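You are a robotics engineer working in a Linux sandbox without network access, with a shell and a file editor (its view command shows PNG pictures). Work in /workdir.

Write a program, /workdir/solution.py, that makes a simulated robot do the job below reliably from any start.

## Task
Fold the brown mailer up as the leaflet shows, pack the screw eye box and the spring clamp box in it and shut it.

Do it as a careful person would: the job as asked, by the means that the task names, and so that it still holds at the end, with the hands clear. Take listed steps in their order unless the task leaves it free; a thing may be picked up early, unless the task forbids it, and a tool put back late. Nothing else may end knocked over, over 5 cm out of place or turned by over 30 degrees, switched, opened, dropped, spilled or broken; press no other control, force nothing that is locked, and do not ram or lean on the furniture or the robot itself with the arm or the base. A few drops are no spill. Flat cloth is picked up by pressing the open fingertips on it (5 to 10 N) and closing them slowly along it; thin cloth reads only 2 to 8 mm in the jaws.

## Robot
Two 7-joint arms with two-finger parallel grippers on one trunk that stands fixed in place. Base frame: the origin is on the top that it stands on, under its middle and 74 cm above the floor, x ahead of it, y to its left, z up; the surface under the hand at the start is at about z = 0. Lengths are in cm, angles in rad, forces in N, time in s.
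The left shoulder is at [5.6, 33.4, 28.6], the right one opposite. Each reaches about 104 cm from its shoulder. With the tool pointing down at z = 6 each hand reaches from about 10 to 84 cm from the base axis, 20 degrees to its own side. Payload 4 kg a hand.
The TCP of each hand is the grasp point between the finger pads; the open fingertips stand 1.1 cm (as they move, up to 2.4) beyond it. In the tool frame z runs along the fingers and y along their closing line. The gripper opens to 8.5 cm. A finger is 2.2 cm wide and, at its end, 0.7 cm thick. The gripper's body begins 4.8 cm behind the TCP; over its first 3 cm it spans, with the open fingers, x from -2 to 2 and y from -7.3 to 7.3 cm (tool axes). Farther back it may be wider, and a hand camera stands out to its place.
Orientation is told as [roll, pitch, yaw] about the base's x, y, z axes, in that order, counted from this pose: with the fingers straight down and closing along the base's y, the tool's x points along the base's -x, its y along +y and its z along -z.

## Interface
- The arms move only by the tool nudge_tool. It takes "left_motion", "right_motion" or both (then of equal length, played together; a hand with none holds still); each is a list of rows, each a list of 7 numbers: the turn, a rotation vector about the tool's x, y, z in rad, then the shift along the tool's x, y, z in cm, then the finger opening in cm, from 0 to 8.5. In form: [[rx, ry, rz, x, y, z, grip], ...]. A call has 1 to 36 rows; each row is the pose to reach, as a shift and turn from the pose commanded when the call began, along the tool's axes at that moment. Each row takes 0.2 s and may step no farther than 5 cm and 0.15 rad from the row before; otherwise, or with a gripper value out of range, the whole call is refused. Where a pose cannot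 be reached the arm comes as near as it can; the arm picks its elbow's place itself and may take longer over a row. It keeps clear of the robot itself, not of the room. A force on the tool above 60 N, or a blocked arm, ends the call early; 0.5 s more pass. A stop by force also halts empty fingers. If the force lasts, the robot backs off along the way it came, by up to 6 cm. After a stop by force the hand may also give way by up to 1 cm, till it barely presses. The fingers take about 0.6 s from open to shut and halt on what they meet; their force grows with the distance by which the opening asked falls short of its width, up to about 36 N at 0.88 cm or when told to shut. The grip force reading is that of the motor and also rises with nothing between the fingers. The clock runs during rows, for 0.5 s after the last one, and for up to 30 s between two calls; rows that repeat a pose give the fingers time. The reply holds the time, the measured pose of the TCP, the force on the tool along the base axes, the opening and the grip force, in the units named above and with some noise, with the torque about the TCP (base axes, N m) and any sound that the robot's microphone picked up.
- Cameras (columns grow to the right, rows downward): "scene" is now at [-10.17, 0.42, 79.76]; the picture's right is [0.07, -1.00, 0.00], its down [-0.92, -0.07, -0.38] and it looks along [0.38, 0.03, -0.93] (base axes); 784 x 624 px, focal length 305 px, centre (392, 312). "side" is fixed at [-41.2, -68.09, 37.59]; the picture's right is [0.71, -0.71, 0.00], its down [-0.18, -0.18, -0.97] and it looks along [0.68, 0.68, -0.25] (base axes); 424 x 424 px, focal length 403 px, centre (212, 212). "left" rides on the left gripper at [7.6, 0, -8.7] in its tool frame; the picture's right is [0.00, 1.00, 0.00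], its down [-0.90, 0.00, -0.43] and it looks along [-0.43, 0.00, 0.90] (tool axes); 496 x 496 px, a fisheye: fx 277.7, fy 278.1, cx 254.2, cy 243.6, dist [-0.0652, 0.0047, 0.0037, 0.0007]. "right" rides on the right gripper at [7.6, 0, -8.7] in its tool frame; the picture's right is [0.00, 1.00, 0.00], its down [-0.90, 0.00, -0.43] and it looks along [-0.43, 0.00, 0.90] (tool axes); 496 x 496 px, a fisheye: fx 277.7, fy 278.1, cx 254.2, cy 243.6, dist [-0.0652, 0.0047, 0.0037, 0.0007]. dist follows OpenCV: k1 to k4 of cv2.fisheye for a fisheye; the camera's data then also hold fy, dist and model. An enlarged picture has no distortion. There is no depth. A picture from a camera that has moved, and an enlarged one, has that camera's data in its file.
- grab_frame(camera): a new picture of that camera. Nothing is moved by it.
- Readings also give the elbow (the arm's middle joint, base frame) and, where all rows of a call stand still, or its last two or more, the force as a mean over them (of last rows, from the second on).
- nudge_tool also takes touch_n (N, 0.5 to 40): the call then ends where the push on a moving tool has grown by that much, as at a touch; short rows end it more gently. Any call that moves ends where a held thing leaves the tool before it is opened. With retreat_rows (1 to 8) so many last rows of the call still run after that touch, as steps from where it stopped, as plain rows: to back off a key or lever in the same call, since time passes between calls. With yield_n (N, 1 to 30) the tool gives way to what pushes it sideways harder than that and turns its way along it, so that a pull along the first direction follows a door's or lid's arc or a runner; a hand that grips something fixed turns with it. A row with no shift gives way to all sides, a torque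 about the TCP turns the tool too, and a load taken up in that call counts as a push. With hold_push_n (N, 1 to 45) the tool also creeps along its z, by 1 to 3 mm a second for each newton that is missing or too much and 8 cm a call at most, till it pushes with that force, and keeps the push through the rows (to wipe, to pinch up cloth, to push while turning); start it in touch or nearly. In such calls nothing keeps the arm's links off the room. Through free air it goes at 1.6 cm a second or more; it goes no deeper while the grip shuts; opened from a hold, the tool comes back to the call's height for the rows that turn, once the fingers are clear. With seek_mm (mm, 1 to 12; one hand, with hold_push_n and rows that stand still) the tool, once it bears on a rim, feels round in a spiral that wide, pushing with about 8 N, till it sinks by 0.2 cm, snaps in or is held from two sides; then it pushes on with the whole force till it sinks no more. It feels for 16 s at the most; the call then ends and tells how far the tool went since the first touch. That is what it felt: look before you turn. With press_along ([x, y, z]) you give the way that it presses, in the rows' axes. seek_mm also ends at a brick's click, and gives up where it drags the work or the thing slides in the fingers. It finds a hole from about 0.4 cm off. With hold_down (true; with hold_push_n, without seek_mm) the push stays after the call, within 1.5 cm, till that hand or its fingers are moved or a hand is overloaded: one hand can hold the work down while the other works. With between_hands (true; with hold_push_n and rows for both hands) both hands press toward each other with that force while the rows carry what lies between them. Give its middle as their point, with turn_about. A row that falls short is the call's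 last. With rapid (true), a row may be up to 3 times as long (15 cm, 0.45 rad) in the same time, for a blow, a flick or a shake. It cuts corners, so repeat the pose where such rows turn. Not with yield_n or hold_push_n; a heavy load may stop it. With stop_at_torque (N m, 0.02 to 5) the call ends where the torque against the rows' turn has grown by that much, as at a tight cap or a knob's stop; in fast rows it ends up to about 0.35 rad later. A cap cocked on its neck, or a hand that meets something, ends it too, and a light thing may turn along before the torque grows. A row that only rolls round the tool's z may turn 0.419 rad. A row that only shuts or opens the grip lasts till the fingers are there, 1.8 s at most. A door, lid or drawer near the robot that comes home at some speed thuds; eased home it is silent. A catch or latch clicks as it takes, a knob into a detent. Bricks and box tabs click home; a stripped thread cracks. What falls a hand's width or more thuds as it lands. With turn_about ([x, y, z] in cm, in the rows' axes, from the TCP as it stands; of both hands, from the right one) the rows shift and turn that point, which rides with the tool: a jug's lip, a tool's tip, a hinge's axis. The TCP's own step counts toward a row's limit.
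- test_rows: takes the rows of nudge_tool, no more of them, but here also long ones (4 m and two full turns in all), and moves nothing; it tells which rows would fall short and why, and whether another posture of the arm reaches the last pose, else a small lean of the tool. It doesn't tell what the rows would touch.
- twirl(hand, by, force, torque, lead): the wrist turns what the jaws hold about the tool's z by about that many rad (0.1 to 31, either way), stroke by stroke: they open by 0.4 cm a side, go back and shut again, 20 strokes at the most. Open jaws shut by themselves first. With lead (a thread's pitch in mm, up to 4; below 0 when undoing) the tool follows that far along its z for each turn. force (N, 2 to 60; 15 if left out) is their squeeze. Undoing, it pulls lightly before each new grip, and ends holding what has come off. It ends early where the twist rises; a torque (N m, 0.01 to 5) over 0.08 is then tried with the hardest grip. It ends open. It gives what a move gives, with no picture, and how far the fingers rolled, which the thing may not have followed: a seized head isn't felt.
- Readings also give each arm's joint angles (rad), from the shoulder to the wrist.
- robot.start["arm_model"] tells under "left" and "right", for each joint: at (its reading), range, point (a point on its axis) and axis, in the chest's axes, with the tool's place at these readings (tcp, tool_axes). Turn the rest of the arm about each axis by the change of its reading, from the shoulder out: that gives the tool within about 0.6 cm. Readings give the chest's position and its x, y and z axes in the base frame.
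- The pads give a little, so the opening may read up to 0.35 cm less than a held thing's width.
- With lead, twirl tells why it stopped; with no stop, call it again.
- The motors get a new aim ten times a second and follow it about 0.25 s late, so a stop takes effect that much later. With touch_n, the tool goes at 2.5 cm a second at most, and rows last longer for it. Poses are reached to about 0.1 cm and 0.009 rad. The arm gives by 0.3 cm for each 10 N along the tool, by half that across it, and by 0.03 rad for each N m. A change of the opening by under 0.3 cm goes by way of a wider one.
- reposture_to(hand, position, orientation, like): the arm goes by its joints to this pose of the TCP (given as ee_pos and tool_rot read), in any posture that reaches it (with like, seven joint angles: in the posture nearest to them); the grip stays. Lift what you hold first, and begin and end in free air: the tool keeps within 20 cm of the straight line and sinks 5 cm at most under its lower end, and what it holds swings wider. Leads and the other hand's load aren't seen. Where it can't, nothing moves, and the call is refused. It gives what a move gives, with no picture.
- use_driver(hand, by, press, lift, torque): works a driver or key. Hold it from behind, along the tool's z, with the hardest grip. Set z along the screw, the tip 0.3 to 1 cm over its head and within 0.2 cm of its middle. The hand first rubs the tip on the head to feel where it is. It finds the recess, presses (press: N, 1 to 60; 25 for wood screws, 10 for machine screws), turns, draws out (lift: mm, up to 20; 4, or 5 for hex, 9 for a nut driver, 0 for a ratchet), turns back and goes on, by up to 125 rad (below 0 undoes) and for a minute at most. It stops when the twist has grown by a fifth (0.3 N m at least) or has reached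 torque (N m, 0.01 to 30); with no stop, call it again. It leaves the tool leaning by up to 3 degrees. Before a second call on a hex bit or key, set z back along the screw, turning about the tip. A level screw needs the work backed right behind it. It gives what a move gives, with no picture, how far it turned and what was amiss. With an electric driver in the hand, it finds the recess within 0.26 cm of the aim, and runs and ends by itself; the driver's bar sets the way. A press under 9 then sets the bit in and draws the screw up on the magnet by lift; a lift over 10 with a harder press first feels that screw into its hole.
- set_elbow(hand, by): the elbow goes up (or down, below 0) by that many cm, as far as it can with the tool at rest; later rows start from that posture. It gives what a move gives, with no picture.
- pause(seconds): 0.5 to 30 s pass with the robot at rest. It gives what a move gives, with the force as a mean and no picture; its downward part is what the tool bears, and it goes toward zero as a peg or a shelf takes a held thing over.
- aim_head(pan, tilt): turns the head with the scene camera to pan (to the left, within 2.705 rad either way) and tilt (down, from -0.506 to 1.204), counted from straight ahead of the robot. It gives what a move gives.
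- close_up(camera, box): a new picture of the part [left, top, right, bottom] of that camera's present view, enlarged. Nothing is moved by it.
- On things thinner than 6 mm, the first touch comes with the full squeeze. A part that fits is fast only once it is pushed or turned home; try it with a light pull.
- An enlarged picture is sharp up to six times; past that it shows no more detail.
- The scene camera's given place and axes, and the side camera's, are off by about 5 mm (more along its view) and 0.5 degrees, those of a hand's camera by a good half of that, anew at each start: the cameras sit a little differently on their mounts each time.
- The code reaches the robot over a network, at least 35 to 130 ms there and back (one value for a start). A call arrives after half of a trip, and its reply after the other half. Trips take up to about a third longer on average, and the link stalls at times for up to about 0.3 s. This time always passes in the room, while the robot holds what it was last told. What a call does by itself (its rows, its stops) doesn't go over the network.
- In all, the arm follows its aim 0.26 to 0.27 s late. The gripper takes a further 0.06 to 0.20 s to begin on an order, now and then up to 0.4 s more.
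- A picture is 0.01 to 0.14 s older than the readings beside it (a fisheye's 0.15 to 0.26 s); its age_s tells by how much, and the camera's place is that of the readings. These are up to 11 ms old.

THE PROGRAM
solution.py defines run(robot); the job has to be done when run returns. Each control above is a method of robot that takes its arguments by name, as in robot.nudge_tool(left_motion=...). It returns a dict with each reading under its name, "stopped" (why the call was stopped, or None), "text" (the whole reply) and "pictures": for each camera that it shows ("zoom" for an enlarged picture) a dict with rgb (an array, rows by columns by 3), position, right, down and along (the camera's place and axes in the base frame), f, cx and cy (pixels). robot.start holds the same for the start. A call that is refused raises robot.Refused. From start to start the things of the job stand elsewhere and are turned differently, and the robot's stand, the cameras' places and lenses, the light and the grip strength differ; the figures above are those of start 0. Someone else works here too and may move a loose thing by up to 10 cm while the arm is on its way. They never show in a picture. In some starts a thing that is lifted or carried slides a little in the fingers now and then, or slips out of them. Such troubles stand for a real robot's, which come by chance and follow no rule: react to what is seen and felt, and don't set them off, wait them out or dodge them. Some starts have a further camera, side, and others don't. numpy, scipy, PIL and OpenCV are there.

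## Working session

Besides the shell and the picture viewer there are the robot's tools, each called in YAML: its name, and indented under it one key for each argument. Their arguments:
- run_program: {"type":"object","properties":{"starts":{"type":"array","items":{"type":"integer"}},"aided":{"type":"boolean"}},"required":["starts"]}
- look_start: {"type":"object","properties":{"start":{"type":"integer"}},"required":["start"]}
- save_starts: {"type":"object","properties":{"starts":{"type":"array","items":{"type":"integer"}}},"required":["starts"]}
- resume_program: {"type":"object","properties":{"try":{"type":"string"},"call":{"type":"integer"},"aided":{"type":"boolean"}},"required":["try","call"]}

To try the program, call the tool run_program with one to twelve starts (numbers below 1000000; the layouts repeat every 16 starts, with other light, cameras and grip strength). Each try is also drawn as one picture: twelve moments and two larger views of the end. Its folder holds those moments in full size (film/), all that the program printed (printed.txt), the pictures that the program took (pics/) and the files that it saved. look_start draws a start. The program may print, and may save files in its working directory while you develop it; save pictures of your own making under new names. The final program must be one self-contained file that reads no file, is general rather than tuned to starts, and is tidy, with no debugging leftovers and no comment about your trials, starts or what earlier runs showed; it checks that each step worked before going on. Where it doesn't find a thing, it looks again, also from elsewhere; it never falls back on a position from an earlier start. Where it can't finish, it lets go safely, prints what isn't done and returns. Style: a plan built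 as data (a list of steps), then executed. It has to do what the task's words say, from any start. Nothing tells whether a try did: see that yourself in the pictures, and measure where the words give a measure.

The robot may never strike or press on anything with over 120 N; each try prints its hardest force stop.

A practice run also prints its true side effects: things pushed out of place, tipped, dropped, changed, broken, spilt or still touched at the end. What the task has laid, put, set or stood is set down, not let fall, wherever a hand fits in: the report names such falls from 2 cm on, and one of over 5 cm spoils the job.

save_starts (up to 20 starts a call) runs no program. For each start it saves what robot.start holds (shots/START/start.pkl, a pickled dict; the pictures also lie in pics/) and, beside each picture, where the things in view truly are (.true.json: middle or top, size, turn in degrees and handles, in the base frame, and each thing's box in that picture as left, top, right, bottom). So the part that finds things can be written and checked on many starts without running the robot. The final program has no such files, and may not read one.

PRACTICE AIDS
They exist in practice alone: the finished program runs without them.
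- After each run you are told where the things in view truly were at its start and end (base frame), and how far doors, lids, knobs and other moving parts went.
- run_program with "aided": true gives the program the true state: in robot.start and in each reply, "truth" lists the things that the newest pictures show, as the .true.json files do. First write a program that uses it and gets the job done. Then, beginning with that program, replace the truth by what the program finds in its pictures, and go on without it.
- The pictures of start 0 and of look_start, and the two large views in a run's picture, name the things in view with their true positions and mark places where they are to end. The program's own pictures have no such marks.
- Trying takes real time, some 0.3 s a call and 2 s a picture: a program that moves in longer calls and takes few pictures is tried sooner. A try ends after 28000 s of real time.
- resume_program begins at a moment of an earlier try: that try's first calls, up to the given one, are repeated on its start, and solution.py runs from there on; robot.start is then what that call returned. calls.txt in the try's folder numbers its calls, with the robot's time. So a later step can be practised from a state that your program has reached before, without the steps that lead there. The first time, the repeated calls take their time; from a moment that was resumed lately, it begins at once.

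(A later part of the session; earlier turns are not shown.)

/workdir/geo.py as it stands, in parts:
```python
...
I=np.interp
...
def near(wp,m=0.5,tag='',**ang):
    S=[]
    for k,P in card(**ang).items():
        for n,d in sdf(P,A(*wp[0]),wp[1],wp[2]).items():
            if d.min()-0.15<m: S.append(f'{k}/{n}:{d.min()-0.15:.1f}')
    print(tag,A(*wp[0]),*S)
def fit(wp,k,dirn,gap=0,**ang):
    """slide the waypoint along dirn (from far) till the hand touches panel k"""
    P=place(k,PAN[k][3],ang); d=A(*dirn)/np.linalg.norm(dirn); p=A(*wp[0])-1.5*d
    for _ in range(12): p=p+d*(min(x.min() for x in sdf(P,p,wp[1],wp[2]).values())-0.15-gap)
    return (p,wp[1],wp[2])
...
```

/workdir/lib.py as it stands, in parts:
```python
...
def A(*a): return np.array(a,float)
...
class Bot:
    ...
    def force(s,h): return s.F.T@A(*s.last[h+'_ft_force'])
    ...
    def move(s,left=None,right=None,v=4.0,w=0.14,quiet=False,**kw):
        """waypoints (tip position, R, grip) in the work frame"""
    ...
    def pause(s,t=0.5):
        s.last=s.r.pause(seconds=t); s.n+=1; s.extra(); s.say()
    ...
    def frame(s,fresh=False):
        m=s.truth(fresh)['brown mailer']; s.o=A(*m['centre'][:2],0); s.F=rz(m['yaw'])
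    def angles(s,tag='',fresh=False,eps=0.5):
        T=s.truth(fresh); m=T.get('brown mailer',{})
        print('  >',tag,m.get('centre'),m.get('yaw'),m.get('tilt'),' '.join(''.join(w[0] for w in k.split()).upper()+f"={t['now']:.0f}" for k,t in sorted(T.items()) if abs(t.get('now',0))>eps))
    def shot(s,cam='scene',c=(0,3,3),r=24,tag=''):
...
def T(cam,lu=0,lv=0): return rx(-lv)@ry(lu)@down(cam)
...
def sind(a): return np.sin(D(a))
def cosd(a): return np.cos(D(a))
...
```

resume_program:
  try: "041_start2"
  call: 151
  aided: true

```text
start 2: the program ran to its end; ended at 306 s after 27 calls; force stops 0; side effects: parcel front is still touched; picture: runs/042_start2/film.png
truly, at the start (base frame, cm): brown mailer middle [24.8, -12.2, 0.2], turned 114.0 degrees; screw eye box middle [19.1, -37.0, 1.0], turned 74.0 degrees; brown mailer inside top [24.4, -12.4, 0.3], turned 114.0 degrees; spring clamp box middle [21.8, 23.3, 0.9], turned 58.0 degrees; brown mailer front wall middle [32.2, -8.9, 0.2], turned to 0.0 degrees (shut 90.0, open 0.0); brown mailer left inner wall middle [32.2, -28.8, 0.2], turned to 0.0 degrees (shut 90.0, open 0.0); brown mailer left front ear middle [36.7, -19.3, 0.2], turned to -0.0 degrees (shut 90.0, open 0.0); brown mailer right front ear middle [27.4, 1.4, 0.2], turned to -0.0 degrees (shut 90.0, open 0.0); brown mailer left wall top middle [31.0, -26.1, 0.2], turned to 0.0 degrees (shut 90.0, open 0.0); brown mailer left outer wall middle [29.7, -23.2, 0.2], turned to -0.0 degrees (shut 90.0, open 0.0)
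truly, at the end (base frame, cm): brown mailer middle [25.7, 0.1, 0.4], turned 90.0 degrees; screw eye box middle [19.1, -37.0, 1.0], turned 74.0 degrees; spring clamp box middle [25.9, 39.8, 0.9], turned 105.0 degrees; brown mailer left front ear middle [28.8, -9.0, 3.0], turned to 89.5 degrees (shut 90.0, open 0.0); brown mailer front wall middle [31.1, 0.1, 3.1], turned to 89.8 degrees (shut 90.0, open 0.0); brown mailer left inner wall middle [25.7, -8.6, 3.3], turned to 97.5 degrees (shut 90.0, open 0.0); brown mailer left outer wall middle [25.7, -9.3, 3.2], turned to 89.5 degrees (shut 90.0, open 0.0); brown mailer left wall top middle [25.7, -9.0, 5.9], turned to 81.7 degrees (shut 90.0, open 0.0); brown mailer back wall middle [20.3, 0.1, 3.1], turned to 88.7 degrees (shut 90.0, open 0.0); brown mailer left lid wing middle [20.4, -10.1, 11.2], turned to 6.5 degrees (shut 90.0, open 0.0); brown mailer lid middle [20.2, 0.0, 11.1], turned to 1.1 degrees (shut 90.0, open 0.0); brown mailer right front ear middle [28.8, 9.2, 3.0], turned to 86.1 degrees (shut 90.0, open 0.0); brown mailer right inner wall middle [25.7, 10.6, 6.6], turned to 50.7 degrees (shut 90.0, open 0.0); brown mailer tuck flap middle [20.2, 0.0, 18.7], turned to 0.5 degrees (shut 90.0, open 0.0); brown mailer right back ear middle [22.6, 9.2, 3.1], turned to 85.8 degrees (shut 90.0, open 0.0); brown mailer right outer wall middle [25.7, 11.2, 2.5], turned to 48.8 degrees (shut 90.0, open 0.0)
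truly, parts that move: brown mailer front wall turns from 90 (shut) to 0 (open) degrees: 0 at the start, 0 to 90.2 on the way, 89.8 at the end; brown mailer left inner wall turns from 90 (shut) to 0 (open) degrees: 0 at the start, 0 to 101.6 on the way, 97.5 at the end; brown mailer left front ear turns from 90 (shut) to 0 (open) degrees: -0 at the start, -0 to 90.1 on the way, 89.5 at the end; brown mailer right front ear turns from 90 (shut) to 0 (open) degrees: -0 at the start, -11.1 to 153.5 on the way, 86.1 at the end; brown mailer left wall top turns from 90 (shut) to 0 (open) degrees: 0 at the start, 0 to 81.8 on the way, 81.7 at the end; brown mailer left outer wall turns from 90 (shut) to 0 (open) degrees: -0 at the start, -0 to 90.5 on the way, 89.5 at the end; brown mailer right outer wall turns from 90 (shut) to 0 (open) degrees: 0.7 at the start, -2 to 88.9 on the way, 48.8 at the end; brown mailer left lid wing turns from 90 (shut) to 0 (open) degrees: 6.5 at the start, 6.5 to 6.5 on the way, 6.5 at the end
.13  0.01 -0.33] F[-0.2 -0.4 -0.4] g4.01
#5 t=266.9 R [-33.48  -5.56   1.28] e[-0.18  0.14 -0.12] F[-0.6  1.2 -1. ] g0.28
#6 t=269.1 L [17.78  5.79  1.34] e[-0.05  0.11 -0.23] F[0.5 0.1 0.8] g8.53
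#7 t=271.6 L [11.73  0.55  1.3 ] e[ 0.11  0.11 -0.09] F[ 1.2  0.9 -0.5] g5.99
  >  [31.2, -13.0, 0.4] 90.0 1 BW=89 FW=90 LFE=90 LIW=97 LOW=90 LWT=82 RBE=34 RFE=-11 RIW=1 RLW=1 ROW=-2 RWT=1
#8 t=275.0 L [5.2  1.74 1.05] e[ 0.2   0.04 -0.15] F[-0.3  0.1  0.7] g3.99
  >  [31.1, -13.1, 0.3] 90.0 1 BW=89 FW=90 LFE=90 LIW=97 LOW=90 LWT=82 L=1 RBE=126 RFE=-11 RLW=1 ROW=-2 RWT=1
#9 t=275.8 L [3.82 3.03 0.84] e[ 0.12 -0.02 -0.16] F[ 0.6 -0.7  1.3] g3.99
  >  [31.0, -13.1, 0.3] 91.0 1 BW=89 FW=89 LFE=90 LIW=97 LOW=90 LWT=82 L=1 RBE=155 RFE=-11 RLW=1 ROW=-2 RWT=1
#10 t=277.9 L [3.84 3.05 0.82] e[ 0.14 -0.   -0.18] F[ 0.4 -1.7  1. ] g3.95 R [-5.45 -5.41  1.21] e[-0.15  0.09 -0.19] F[-0.2  1.5 -0.6] g0.31
  > rest [31.1, -13.0, 0.3] 90.0 1 BW=89 FW=89 LFE=90 LIW=97 LOW=90 LWT=82 L=1 RBE=86 RFE=-11 RLW=1 ROW=-1 RWT=1
#13 t=283.4 L [ 6.53 -2.73  2.44] e[0.25 0.19 0.04] F[ 0.7  0.4 -0.1] g0.0
#14 t=285.5 L [ 6.57 -2.76  2.44] e[0.29 0.16 0.04] F[0.6 0.1 0.2] g0.0 R [-5.47 -5.45  1.26] e[-0.17  0.05 -0.14] F[-0.3 -0.9 -0.1] g0.31
  > rest [31.1, -13.0, 0.3] 90.0 1 BW=89 FW=89 LFE=90 LIW=98 LLW=6 LOW=90 LWT=82 L=1 RFE=85 RIW=1 RLW=1 RWT=1
#17 t=290.2 L [21.92 -0.16  2.13] e[ 0.37  0.06 -0.16] F[-0.1  0.2 -0.6] g0.0
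#18 t=291.1 L [20.7  -0.08  2.63] e[ 0.24  0.13 -0.16] F[-0.4  0.3  0.1] g0.0
  >  [31.0, -13.3, 2.3] 90.0 12 BW=89 FW=90 LFE=90 LIW=98 LLW=6 LOW=90 LWT=82 RBE=86 RFE=85 RIW=1 ROW=-1 RWT=1
#19 t=292.2 L [19.53 -0.19  3.13] e[ 0.21  0.03 -0.06] F[2.7 0.7 0.3] g0.0 R [-5.52 -5.35  1.36] e[-0.22  0.15 -0.04] F[-2.8 -0.5 -1. ] g0.29
  >  [31.0, -13.1, 0.4] 90.0 1 BW=89 FW=90 LFE=90 LIW=98 LOW=90 LWT=82 RBE=86 RFE=85 RIW=10 RLW=1 ROW=17 RWT=11
#20 t=294.4 L [10.83 -0.25  9.3 ] e[ 0.13 -0.05  0.14] F[ 0.   0.  -0.8] g0.0
  >  [31.0, -13.0, 0.4] 90.0 1 BW=89 FW=90 LFE=90 LIW=98 LOW=90 LWT=82 RBE=89 RFE=89 RIW=6 RLW=1 ROW=84 RWT=7
#21 t=298.1 L [ 8.86 -0.89  2.26] e[-0.09  0.01  0.06] F[-2.2  0.5  3.9] g1.62
  >  [31.1, -12.9, 0.2] 90.0 1 BW=89 FW=89 LFE=90 LIW=98 LOW=90 LWT=82 RBE=89 RFE=89 RIW=91 RLW=1 ROW=89 RWT=78
#23 t=302.9 L [9.   0.58 7.96] e[ 0.1   0.08 -0.04] F[ 0.5 -0.2 -0.6] g0.0
  >  [31.0, -13.0, 0.4] 90.0 1 FW=90 LFE=90 LIW=98 LOW=90 LWT=82 L=1 RBE=86 RFE=86 RIW=52 RLW=1 ROW=49 RWT=50
#25 t=306.1 R [ 7.66 -0.02  1.28] e[-0.14  0.38 -0.12] F[-0.6 -0.1 -0.4] g0.29
```

```bash
cd /workdir && ./last 2; ls pics shots/0 | head -20
```

```text
14:34:44
runs/042_start2
177 306.2 s grab_frame
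178 306.3 s close_up
pics:

shots/0:
pics
start.pkl
```

View /workdir/v/sheet.jpg

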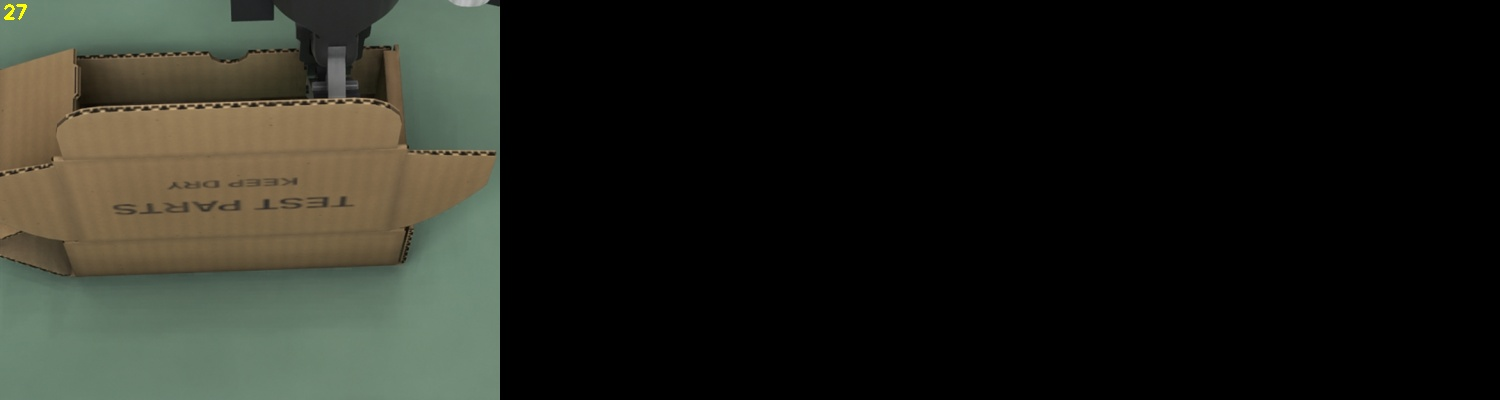

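```bash
cd /workdir
cat >> st.py <<'E'
def click(b,h,sg):
    R=T(-90,0,-7); M=lambda W,**k:b.move(**{h:W},**k)
    M([((sg*8.95,-0.9,2.2),R,0)]*2); b.angles()
    M([((sg*8.95,-0.9,2.2),R,2.5)]*2+[((sg*8.95,-0.9,7.5),),((sg*8.9,0.5,7.5),T(-90,0,-12),0)],quiet=True)
    M([((sg*8.9,0.5,6.4),),((sg*8.9,0.5,5.4),),((sg*8.9,0.5,5.4),),((sg*8.9,0.5,8),)],v=1); b.angles()
def wingwp(sg,e,lam=0):
    k='LR'[sg>0]+'LW'; d=I(e,[0,160],[3.9,3.3]); p=A(sg*(8.2+d*cosd(e)+1.3*sind(e)),5.4-d*sind(e)+1.3*cosd(e)-4.5*sind(lam),10)
    return fit((p,T(-90,sg*I(e,[30,100],[19,0]),-I(e,[0,40,80,160],[-4,4,14,16])),0),k,(-sg*sind(e),-cosd(e),0),**{k:e,'BW':90,'L':lam})
def wing(b,h,sg):
    M=lambda W,**k:b.move(**{h:W},**k)
    w=wingwp(sg,-20); M([((sg*15,0,11),w[1],0),(w[0]+A(3*sg,0,0),),w],quiet=True)
    for S in(((15,6),(40,8)),((65,5),(90,0)),((115,-4),(140,-8),(163,-10))):
        M([wingwp(sg,*e) for e in S],v=2); b.angles(fresh=True)
    b.pause(1.5)
    w=wingwp(sg,80); M([wingwp(sg,135),wingwp(sg,105),w,(w[0]+A(3*sg,-3,2),)],quiet=True); b.angles('rest',True)
E
cat > t1.py <<'E'
from geo import *
exec(open('st.py').read())
for e,l in((-20,0),(15,6),(40,8),(65,5),(90,0),(115,-4),(140,-8),(163,-10)): near(wingwp(1,e,l),0.9,e,FW=90,BW=90,L=l,RLW=e,RBE=90,RFE=90)
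E
python3 t1.py
sed -i "s/if abs(t.get('now',0))>eps/if abs(t.get('now',0))>eps and not any(x in k for x in getattr(s,'skip',()))/" lib.py
cat > e1.py <<'E'
def run(robot):
    b=Bot(robot); b.frame(); click(b,'left',1); b.skip=('ear','inner','outer','top')
    wing(b,'left',1); b.shot(r=16,c=(0,3,8)); b.shot('side',r=16,c=(0,3,8))
E
./mk st.py e1.py
```

```text
-20 [11.21  8.54 10.  ] RLW/pad+:0.6 RLW/fol+:0.4 RLW/ink+:0.0 RLW/pad-:0.4 RLW/fin-:0.7 RLW/fol-:0.4 RLW/ink-:0.1
15 [12.26  5.23 10.  ] RLW/pad+:0.0 RLW/fin+:0.3 RLW/fol+:0.5 RLW/cpl+:0.9 RLW/ink+:0.3 RLW/pad-:0.1 RLW/fin-:0.8
40 [11.92  3.37 10.  ] RLW/pad+:0.0 RLW/fin+:0.0 RLW/fol+:0.7 RLW/ink+:0.6 RLW/pad-:0.3
65 [11.09  2.32 10.  ] RLW/pad+:0.3 RLW/fin+:0.0 RLW/fol+:0.6 RLW/cpl+:0.6 RLW/ink+:0.7 RLW/pad-:0.9
90 [ 9.56  1.84 10.  ] RLW/pad+:0.6 RLW/fin+:0.0 RLW/fol+:0.1 RLW/cpl+:0.5 RLW/ink+:0.3
115 [ 8.08  1.94 10.  ] RLW/pad+:0.3 RLW/fin+:0.0 RLW/fol+:0.2 RLW/cpl+:0.5 RLW/ink+:0.2 RLW/pad-:0.9
140 [ 6.47  2.84 10.  ] RLW/pad+:0.0 RLW/fin+:0.1 RLW/fol+:0.6 RLW/cpl+:0.8 RLW/ink+:0.4 RLW/pad-:0.4
163 [ 5.41  4.01 10.  ] RLW/pad+:0.0 RLW/fin+:0.3 RLW/ink+:0.8 RLW/pad-:0.1 RLW/fin-:0.9
```

resume_program:
  try: "042_start2"
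  call: 172
  aided: true

```text
start 2: the program ran to its end; ended at 316 s after 17 calls; force stops 1, the hardest at 63 N; side effects: parcel front is still touched; picture: runs/043_start2/film.png
truly, at the start (base frame, cm): brown mailer middle [24.8, -12.2, 0.2], turned 114.0 degrees; screw eye box middle [19.1, -37.0, 1.0], turned 74.0 degrees; brown mailer inside top [24.4, -12.4, 0.3], turned 114.0 degrees; spring clamp box middle [21.8, 23.3, 0.9], turned 58.0 degrees; brown mailer front wall middle [32.2, -8.9, 0.2], turned to 0.0 degrees (shut 90.0, open 0.0); brown mailer left inner wall middle [32.2, -28.8, 0.2], turned to 0.0 degrees (shut 90.0, open 0.0); brown mailer left front ear middle [36.7, -19.3, 0.2], turned to -0.0 degrees (shut 90.0, open 0.0); brown mailer right front ear middle [27.4, 1.4, 0.2], turned to -0.0 degrees (shut 90.0, open 0.0); brown mailer left wall top middle [31.0, -26.1, 0.2], turned to 0.0 degrees (shut 90.0, open 0.0); brown mailer left outer wall middle [29.7, -23.2, 0.2], turned to -0.0 degrees (shut 90.0, open 0.0)
truly, at the end (base frame, cm): brown mailer middle [30.4, -14.5, 1.0], turned 92.0 degrees; screw eye box middle [19.1, -37.0, 1.0], turned 74.0 degrees; spring clamp box middle [25.9, 39.8, 0.9], turned 105.0 degrees; brown mailer left front ear middle [33.9, -23.5, 3.4], turned to 89.4 degrees (shut 90.0, open 0.0); brown mailer front wall middle [35.9, -14.5, 3.9], turned to 85.8 degrees (shut 90.0, open 0.0); brown mailer left inner wall middle [30.6, -23.3, 3.4], turned to 97.6 degrees (shut 90.0, open 0.0); brown mailer left outer wall middle [30.6, -24.0, 3.2], turned to 89.5 degrees (shut 90.0, open 0.0); brown mailer left wall top middle [30.5, -23.8, 6.0], turned to 81.6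 degrees (shut 90.0, open 0.0); brown mailer right lid wing middle [26.8, -5.6, 11.8], turned to 47.0 degrees (shut 90.0, open 0.0); brown mailer left back ear middle [27.6, -23.7, 3.0], turned to 89.5 degrees (shut 90.0, open 0.0); brown mailer right wall top middle [29.9, -5.8, 6.9], turned to 93.6 degrees (shut 90.0, open 0.0); brown mailer right front ear middle [33.3, -5.5, 4.3], turned to 89.4 degrees (shut 90.0, open 0.0); brown mailer right outer wall middle [30.0, -5.3, 4.2], turned to 89.5 degrees (shut 90.0, open 0.0); brown mailer back wall middle [24.9, -14.8, 3.5], turned to 89.9 degrees (shut 90.0, open 0.0); brown mailer right inner wall middle [30.1, -6.0, 4.2], turned to 85.7 degrees (shut 90.0, open 0.0); brown mailer right back ear middle [27.0, -5.7, 3.9], turned to 89.5 degrees (shut 90.0, open 0.0)
truly, parts that move: brown mailer front wall turns from 90 (shut) to 0 (open) degrees: 0 at the start, 0 to 90.2 on the way, 85.8 at the end; brown mailer left inner wall turns from 90 (shut) to 0 (open) degrees: 0 at the start, 0 to 97.6 on the way, 97.6 at the end; brown mailer left front ear turns from 90 (shut) to 0 (open) degrees: -0 at the start, -0 to 89.4 on the way, 89.4 at the end; brown mailer right front ear turns from 90 (shut) to 0 (open) degrees: -0 at the start, -11.1 to 153.5 on the way, 89.4 at the end; brown mailer left wall top turns from 90 (shut) to 0 (open) degrees: 0 at the start, 0 to 81.8 on the way, 81.6 at the end; brown mailer left outer wall turns from 90 (shut) to 0 (open) degrees: -0 at the start, -0 to 89.6 on the way, 89.5 at the end; brown mailer left lid wing turns from 90 (shut) to 0 (open) degrees: 6.5 at the start, 6.5 to 6.5 on the way, 6.5 at the end; brown mailer right outer wall turns from 90 (shut) to 0 (open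) degrees: 0.7 at the start, -2 to 90 on the way, 89.5 at the end
#1 t=299.6 L [ 8.96 -0.91  2.27] e[ 0.01 -0.01  0.07] F[-1.9  0.6  4.8] g0.95
  >  [31.0, -13.0, 0.3] 90.0 1 BW=89 FW=89 LIW=98 LOW=90 LWT=82 L=1 RBE=90 RFE=90 RIW=103 RLW=1 ROW=90 RWT=77
   ! heard: click, click
#3 t=304.4 L [9.01 0.53 7.93] e[ 0.11  0.03 -0.07] F[0.7 0.6 0.1] g0.01
  >  [31.0, -13.0, 0.3] 90.0 1 BW=89 FW=90 LIW=98 LOW=90 LWT=82 L=1 RBE=90 RFE=90 RIW=97 RLW=1 ROW=90 RWT=82
#5 t=308.0 L [12.15  3.6   9.78] e[ 0.23  0.23 -0.22] F[1.9 2.9 0.6] g0.01
  >  [31.3, -12.9, 0.3] 88.0 0 BW=91 FW=90 L=8 RLW=27
#7 t=309.4 L [10.1   1.42 10.58] e[ 0.54 -0.42  0.58] F[20.5 -0.2 18.3] g0.01
  >  [30.6, -13.8, 1.2] 93.0 7 BW=91 FW=90 LLW=6 RLW=54
   ! stopped in row 3 (left hand): the force on the tool passed its limit at 63 N (the readings are from after the stop); the commanded pose is now the measured one
#9 t=310.9 L [ 7.45  2.01 11.53] e[0. 0. 0.] F[1.9 0.2 0.8] g0.01
  >  [30.2, -14.6, 1.7] 92.0 9 BW=90 FW=87 L=9 RLW=73
#11 t=313.2 L [ 7.59  2.06 11.47] e[ 0.13  0.05 -0.07] F[ 1.9 -1.   3.1] g0.01 R [-6.78 -4.78  1.64] e[-1.24  0.57  0.37] F[-1.4  2.4  2. ] g0.34
  > rest [30.5, -14.5, 1.0] 92.0 4 BW=90 FW=86 LLW=6 RLW=47
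```

```bash
cd /workdir
cat > e1.py <<'E'
def run(robot):
    b=Bot(robot); b.frame(); b.skip=('ear','inner','outer','top'); h='left'; sg=1
    M=lambda W,**k:b.move(**{h:W},**k)
    w=wingwp(sg,-20); M([((sg*15,0,11),w[1],0),(w[0]+A(3*sg,0,0),),w,wingwp(1,15,6),wingwp(1,40,8)],v=2)
    for e in((50,7),(60,6),(68,4),(76,3)):
        M([wingwp(sg,*e)]*2); b.angles()
        if e[0]>55: b.shot(r=6,c=(10,3,8)); b.shot('side',r=7,c=(10,3,8))
        if b.force(h)[0]>10: break
E
./mk st.py e1.py
```

```text
(no output)
```

resume_program:
  try: "043_start2"
  call: 175
  aided: true

```text
start 2: the program ran to its end; ended at 313 s after 13 calls; force stops 0; side effects: parcel front is still touched; parcel right dust is still touched; parcel flap is still touched; picture: runs/044_start2/film.png
truly, at the start (base frame, cm): brown mailer middle [24.8, -12.2, 0.2], turned 114.0 degrees; screw eye box middle [19.1, -37.0, 1.0], turned 74.0 degrees; brown mailer inside top [24.4, -12.4, 0.3], turned 114.0 degrees; spring clamp box middle [21.8, 23.3, 0.9], turned 58.0 degrees; brown mailer front wall middle [32.2, -8.9, 0.2], turned to 0.0 degrees (shut 90.0, open 0.0); brown mailer left inner wall middle [32.2, -28.8, 0.2], turned to 0.0 degrees (shut 90.0, open 0.0); brown mailer left front ear middle [36.7, -19.3, 0.2], turned to -0.0 degrees (shut 90.0, open 0.0); brown mailer right front ear middle [27.4, 1.4, 0.2], turned to -0.0 degrees (shut 90.0, open 0.0); brown mailer left wall top middle [31.0, -26.1, 0.2], turned to 0.0 degrees (shut 90.0, open 0.0); brown mailer left outer wall middle [29.7, -23.2, 0.2], turned to -0.0 degrees (shut 90.0, open 0.0)
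truly, at the end (base frame, cm): brown mailer middle [31.0, -13.4, 0.7], turned 91.0 degrees; screw eye box middle [19.1, -37.0, 1.0], turned 74.0 degrees; brown mailer inside top [30.6, -13.4, 0.8], turned 91.0 degrees; spring clamp box middle [25.9, 39.8, 0.9], turned 105.0 degrees; brown mailer right lid wing middle [29.1, -4.4, 11.1], turned to 45.2 degrees (shut 90.0, open 0.0); brown mailer left front ear middle [34.1, -22.5, 2.8], turned to 89.5 degrees (shut 90.0, open 0.0); brown mailer front wall middle [36.4, -13.5, 3.4], turned to 90.2 degrees (shut 90.0, open 0.0); brown mailer left inner wall middle [31.1, -22.2, 3.1], turned to 97.5 degrees (shut 90.0, open 0.0); brown mailer right wall top middle [30.9, -4.7, 6.7], turned to 88.0 degrees (shut 90.0, open 0.0); brown mailer left outer wall middle [31.1, -22.9, 2.9], turned to 89.6 degrees (shut 90.0, open 0.0); brown mailer left wall top middle [31.1, -22.7, 5.7], turned to 81.7 degrees (shut 90.0, open 0.0); brown mailer right outer wall middle [30.9, -4.2, 4.0], turned to 89.5 degrees (shut 90.0, open 0.0); brown mailer left back ear middle [28.1, -22.6, 2.7], turned to 89.5 degrees (shut 90.0, open 0.0); brown mailer right inner wall middle [30.9, -5.0, 4.0], turned to 91.2 degrees (shut 90.0, open 0.0); brown mailer right front ear middle [33.9, -4.5, 3.8], turned to 89.5 degrees (shut 90.0, open 0.0); brown mailer left lid wing middle [28.2, -24.2, 10.3], turned to 6.5 degrees (shut 90.0, open 0.0)
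truly, parts that move: brown mailer front wall turns from 90 (shut) to 0 (open) degrees: 0 at the start, 0 to 90.2 on the way, 90.2 at the end; brown mailer left inner wall turns from 90 (shut) to 0 (open) degrees: 0 at the start, 0 to 97.5 on the way, 97.5 at the end; brown mailer left front ear turns from 90 (shut) to 0 (open) degrees: -0 at the start, -0 to 89.5 on the way, 89.5 at the end; brown mailer right front ear turns from 90 (shut) to 0 (open) degrees: -0 at the start, -0 to 89.5 on the way, 89.5 at the end; brown mailer left wall top turns from 90 (shut) to 0 (open) degrees: 0 at the start, 0 to 81.7 on the way, 81.7 at the end; brown mailer left outer wall turns from 90 (shut) to 0 (open) degrees: -0 at the start, -0 to 89.6 on the way, 89.6 at the end; brown mailer right wall top turns from 90 (shut) to 0 (open) degrees: 78 at the start, 77.2 to 88 on the way, 88 at the end; brown mailer right inner wall turns from 90 (shut) to 0 (open) degrees: 91.2 at the start, 91.2 to 103.1 on the way, 91.2 at the end
#1 t=308.1 L [11.91  3.54 10.01] e[-0.01  0.17  0.01] F[1.2 2.4 0.8] g0.0
#2 t=309.2 L [11.68  3.17  9.98] e[-0.03  0.23 -0.02] F[1.4 2.  1. ] g0.0
  >  [31.3, -12.9, 0.4] 88.0 0 FW=90 RLW=34
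#3 t=310.3 L [11.46  2.55  9.95] e[ 0.11  0.05 -0.05] F[5.  3.  3.3] g0.0
  >  [31.2, -13.1, 0.4] 89.0 1 FW=90 RLW=39
#8 t=311.9 L [11.16  2.28 10.13] e[0.23 0.02 0.13] F[9.  2.2 7.3] g0.0
  >  [31.1, -13.3, 0.5] 90.0 2 FW=90 RLW=41
#11 t=313.2 L [10.81  1.84 10.28] e[ 0.29 -0.18  0.28] F[13.6  1.  12.2] g0.0
  >  [31.0, -13.4, 0.7] 90.0 3 FW=90 RLW=45
```

```bash
cd /workdir && ./last
```

```text
14:41:46
runs/044_start2
188 313.4 s close_up
```

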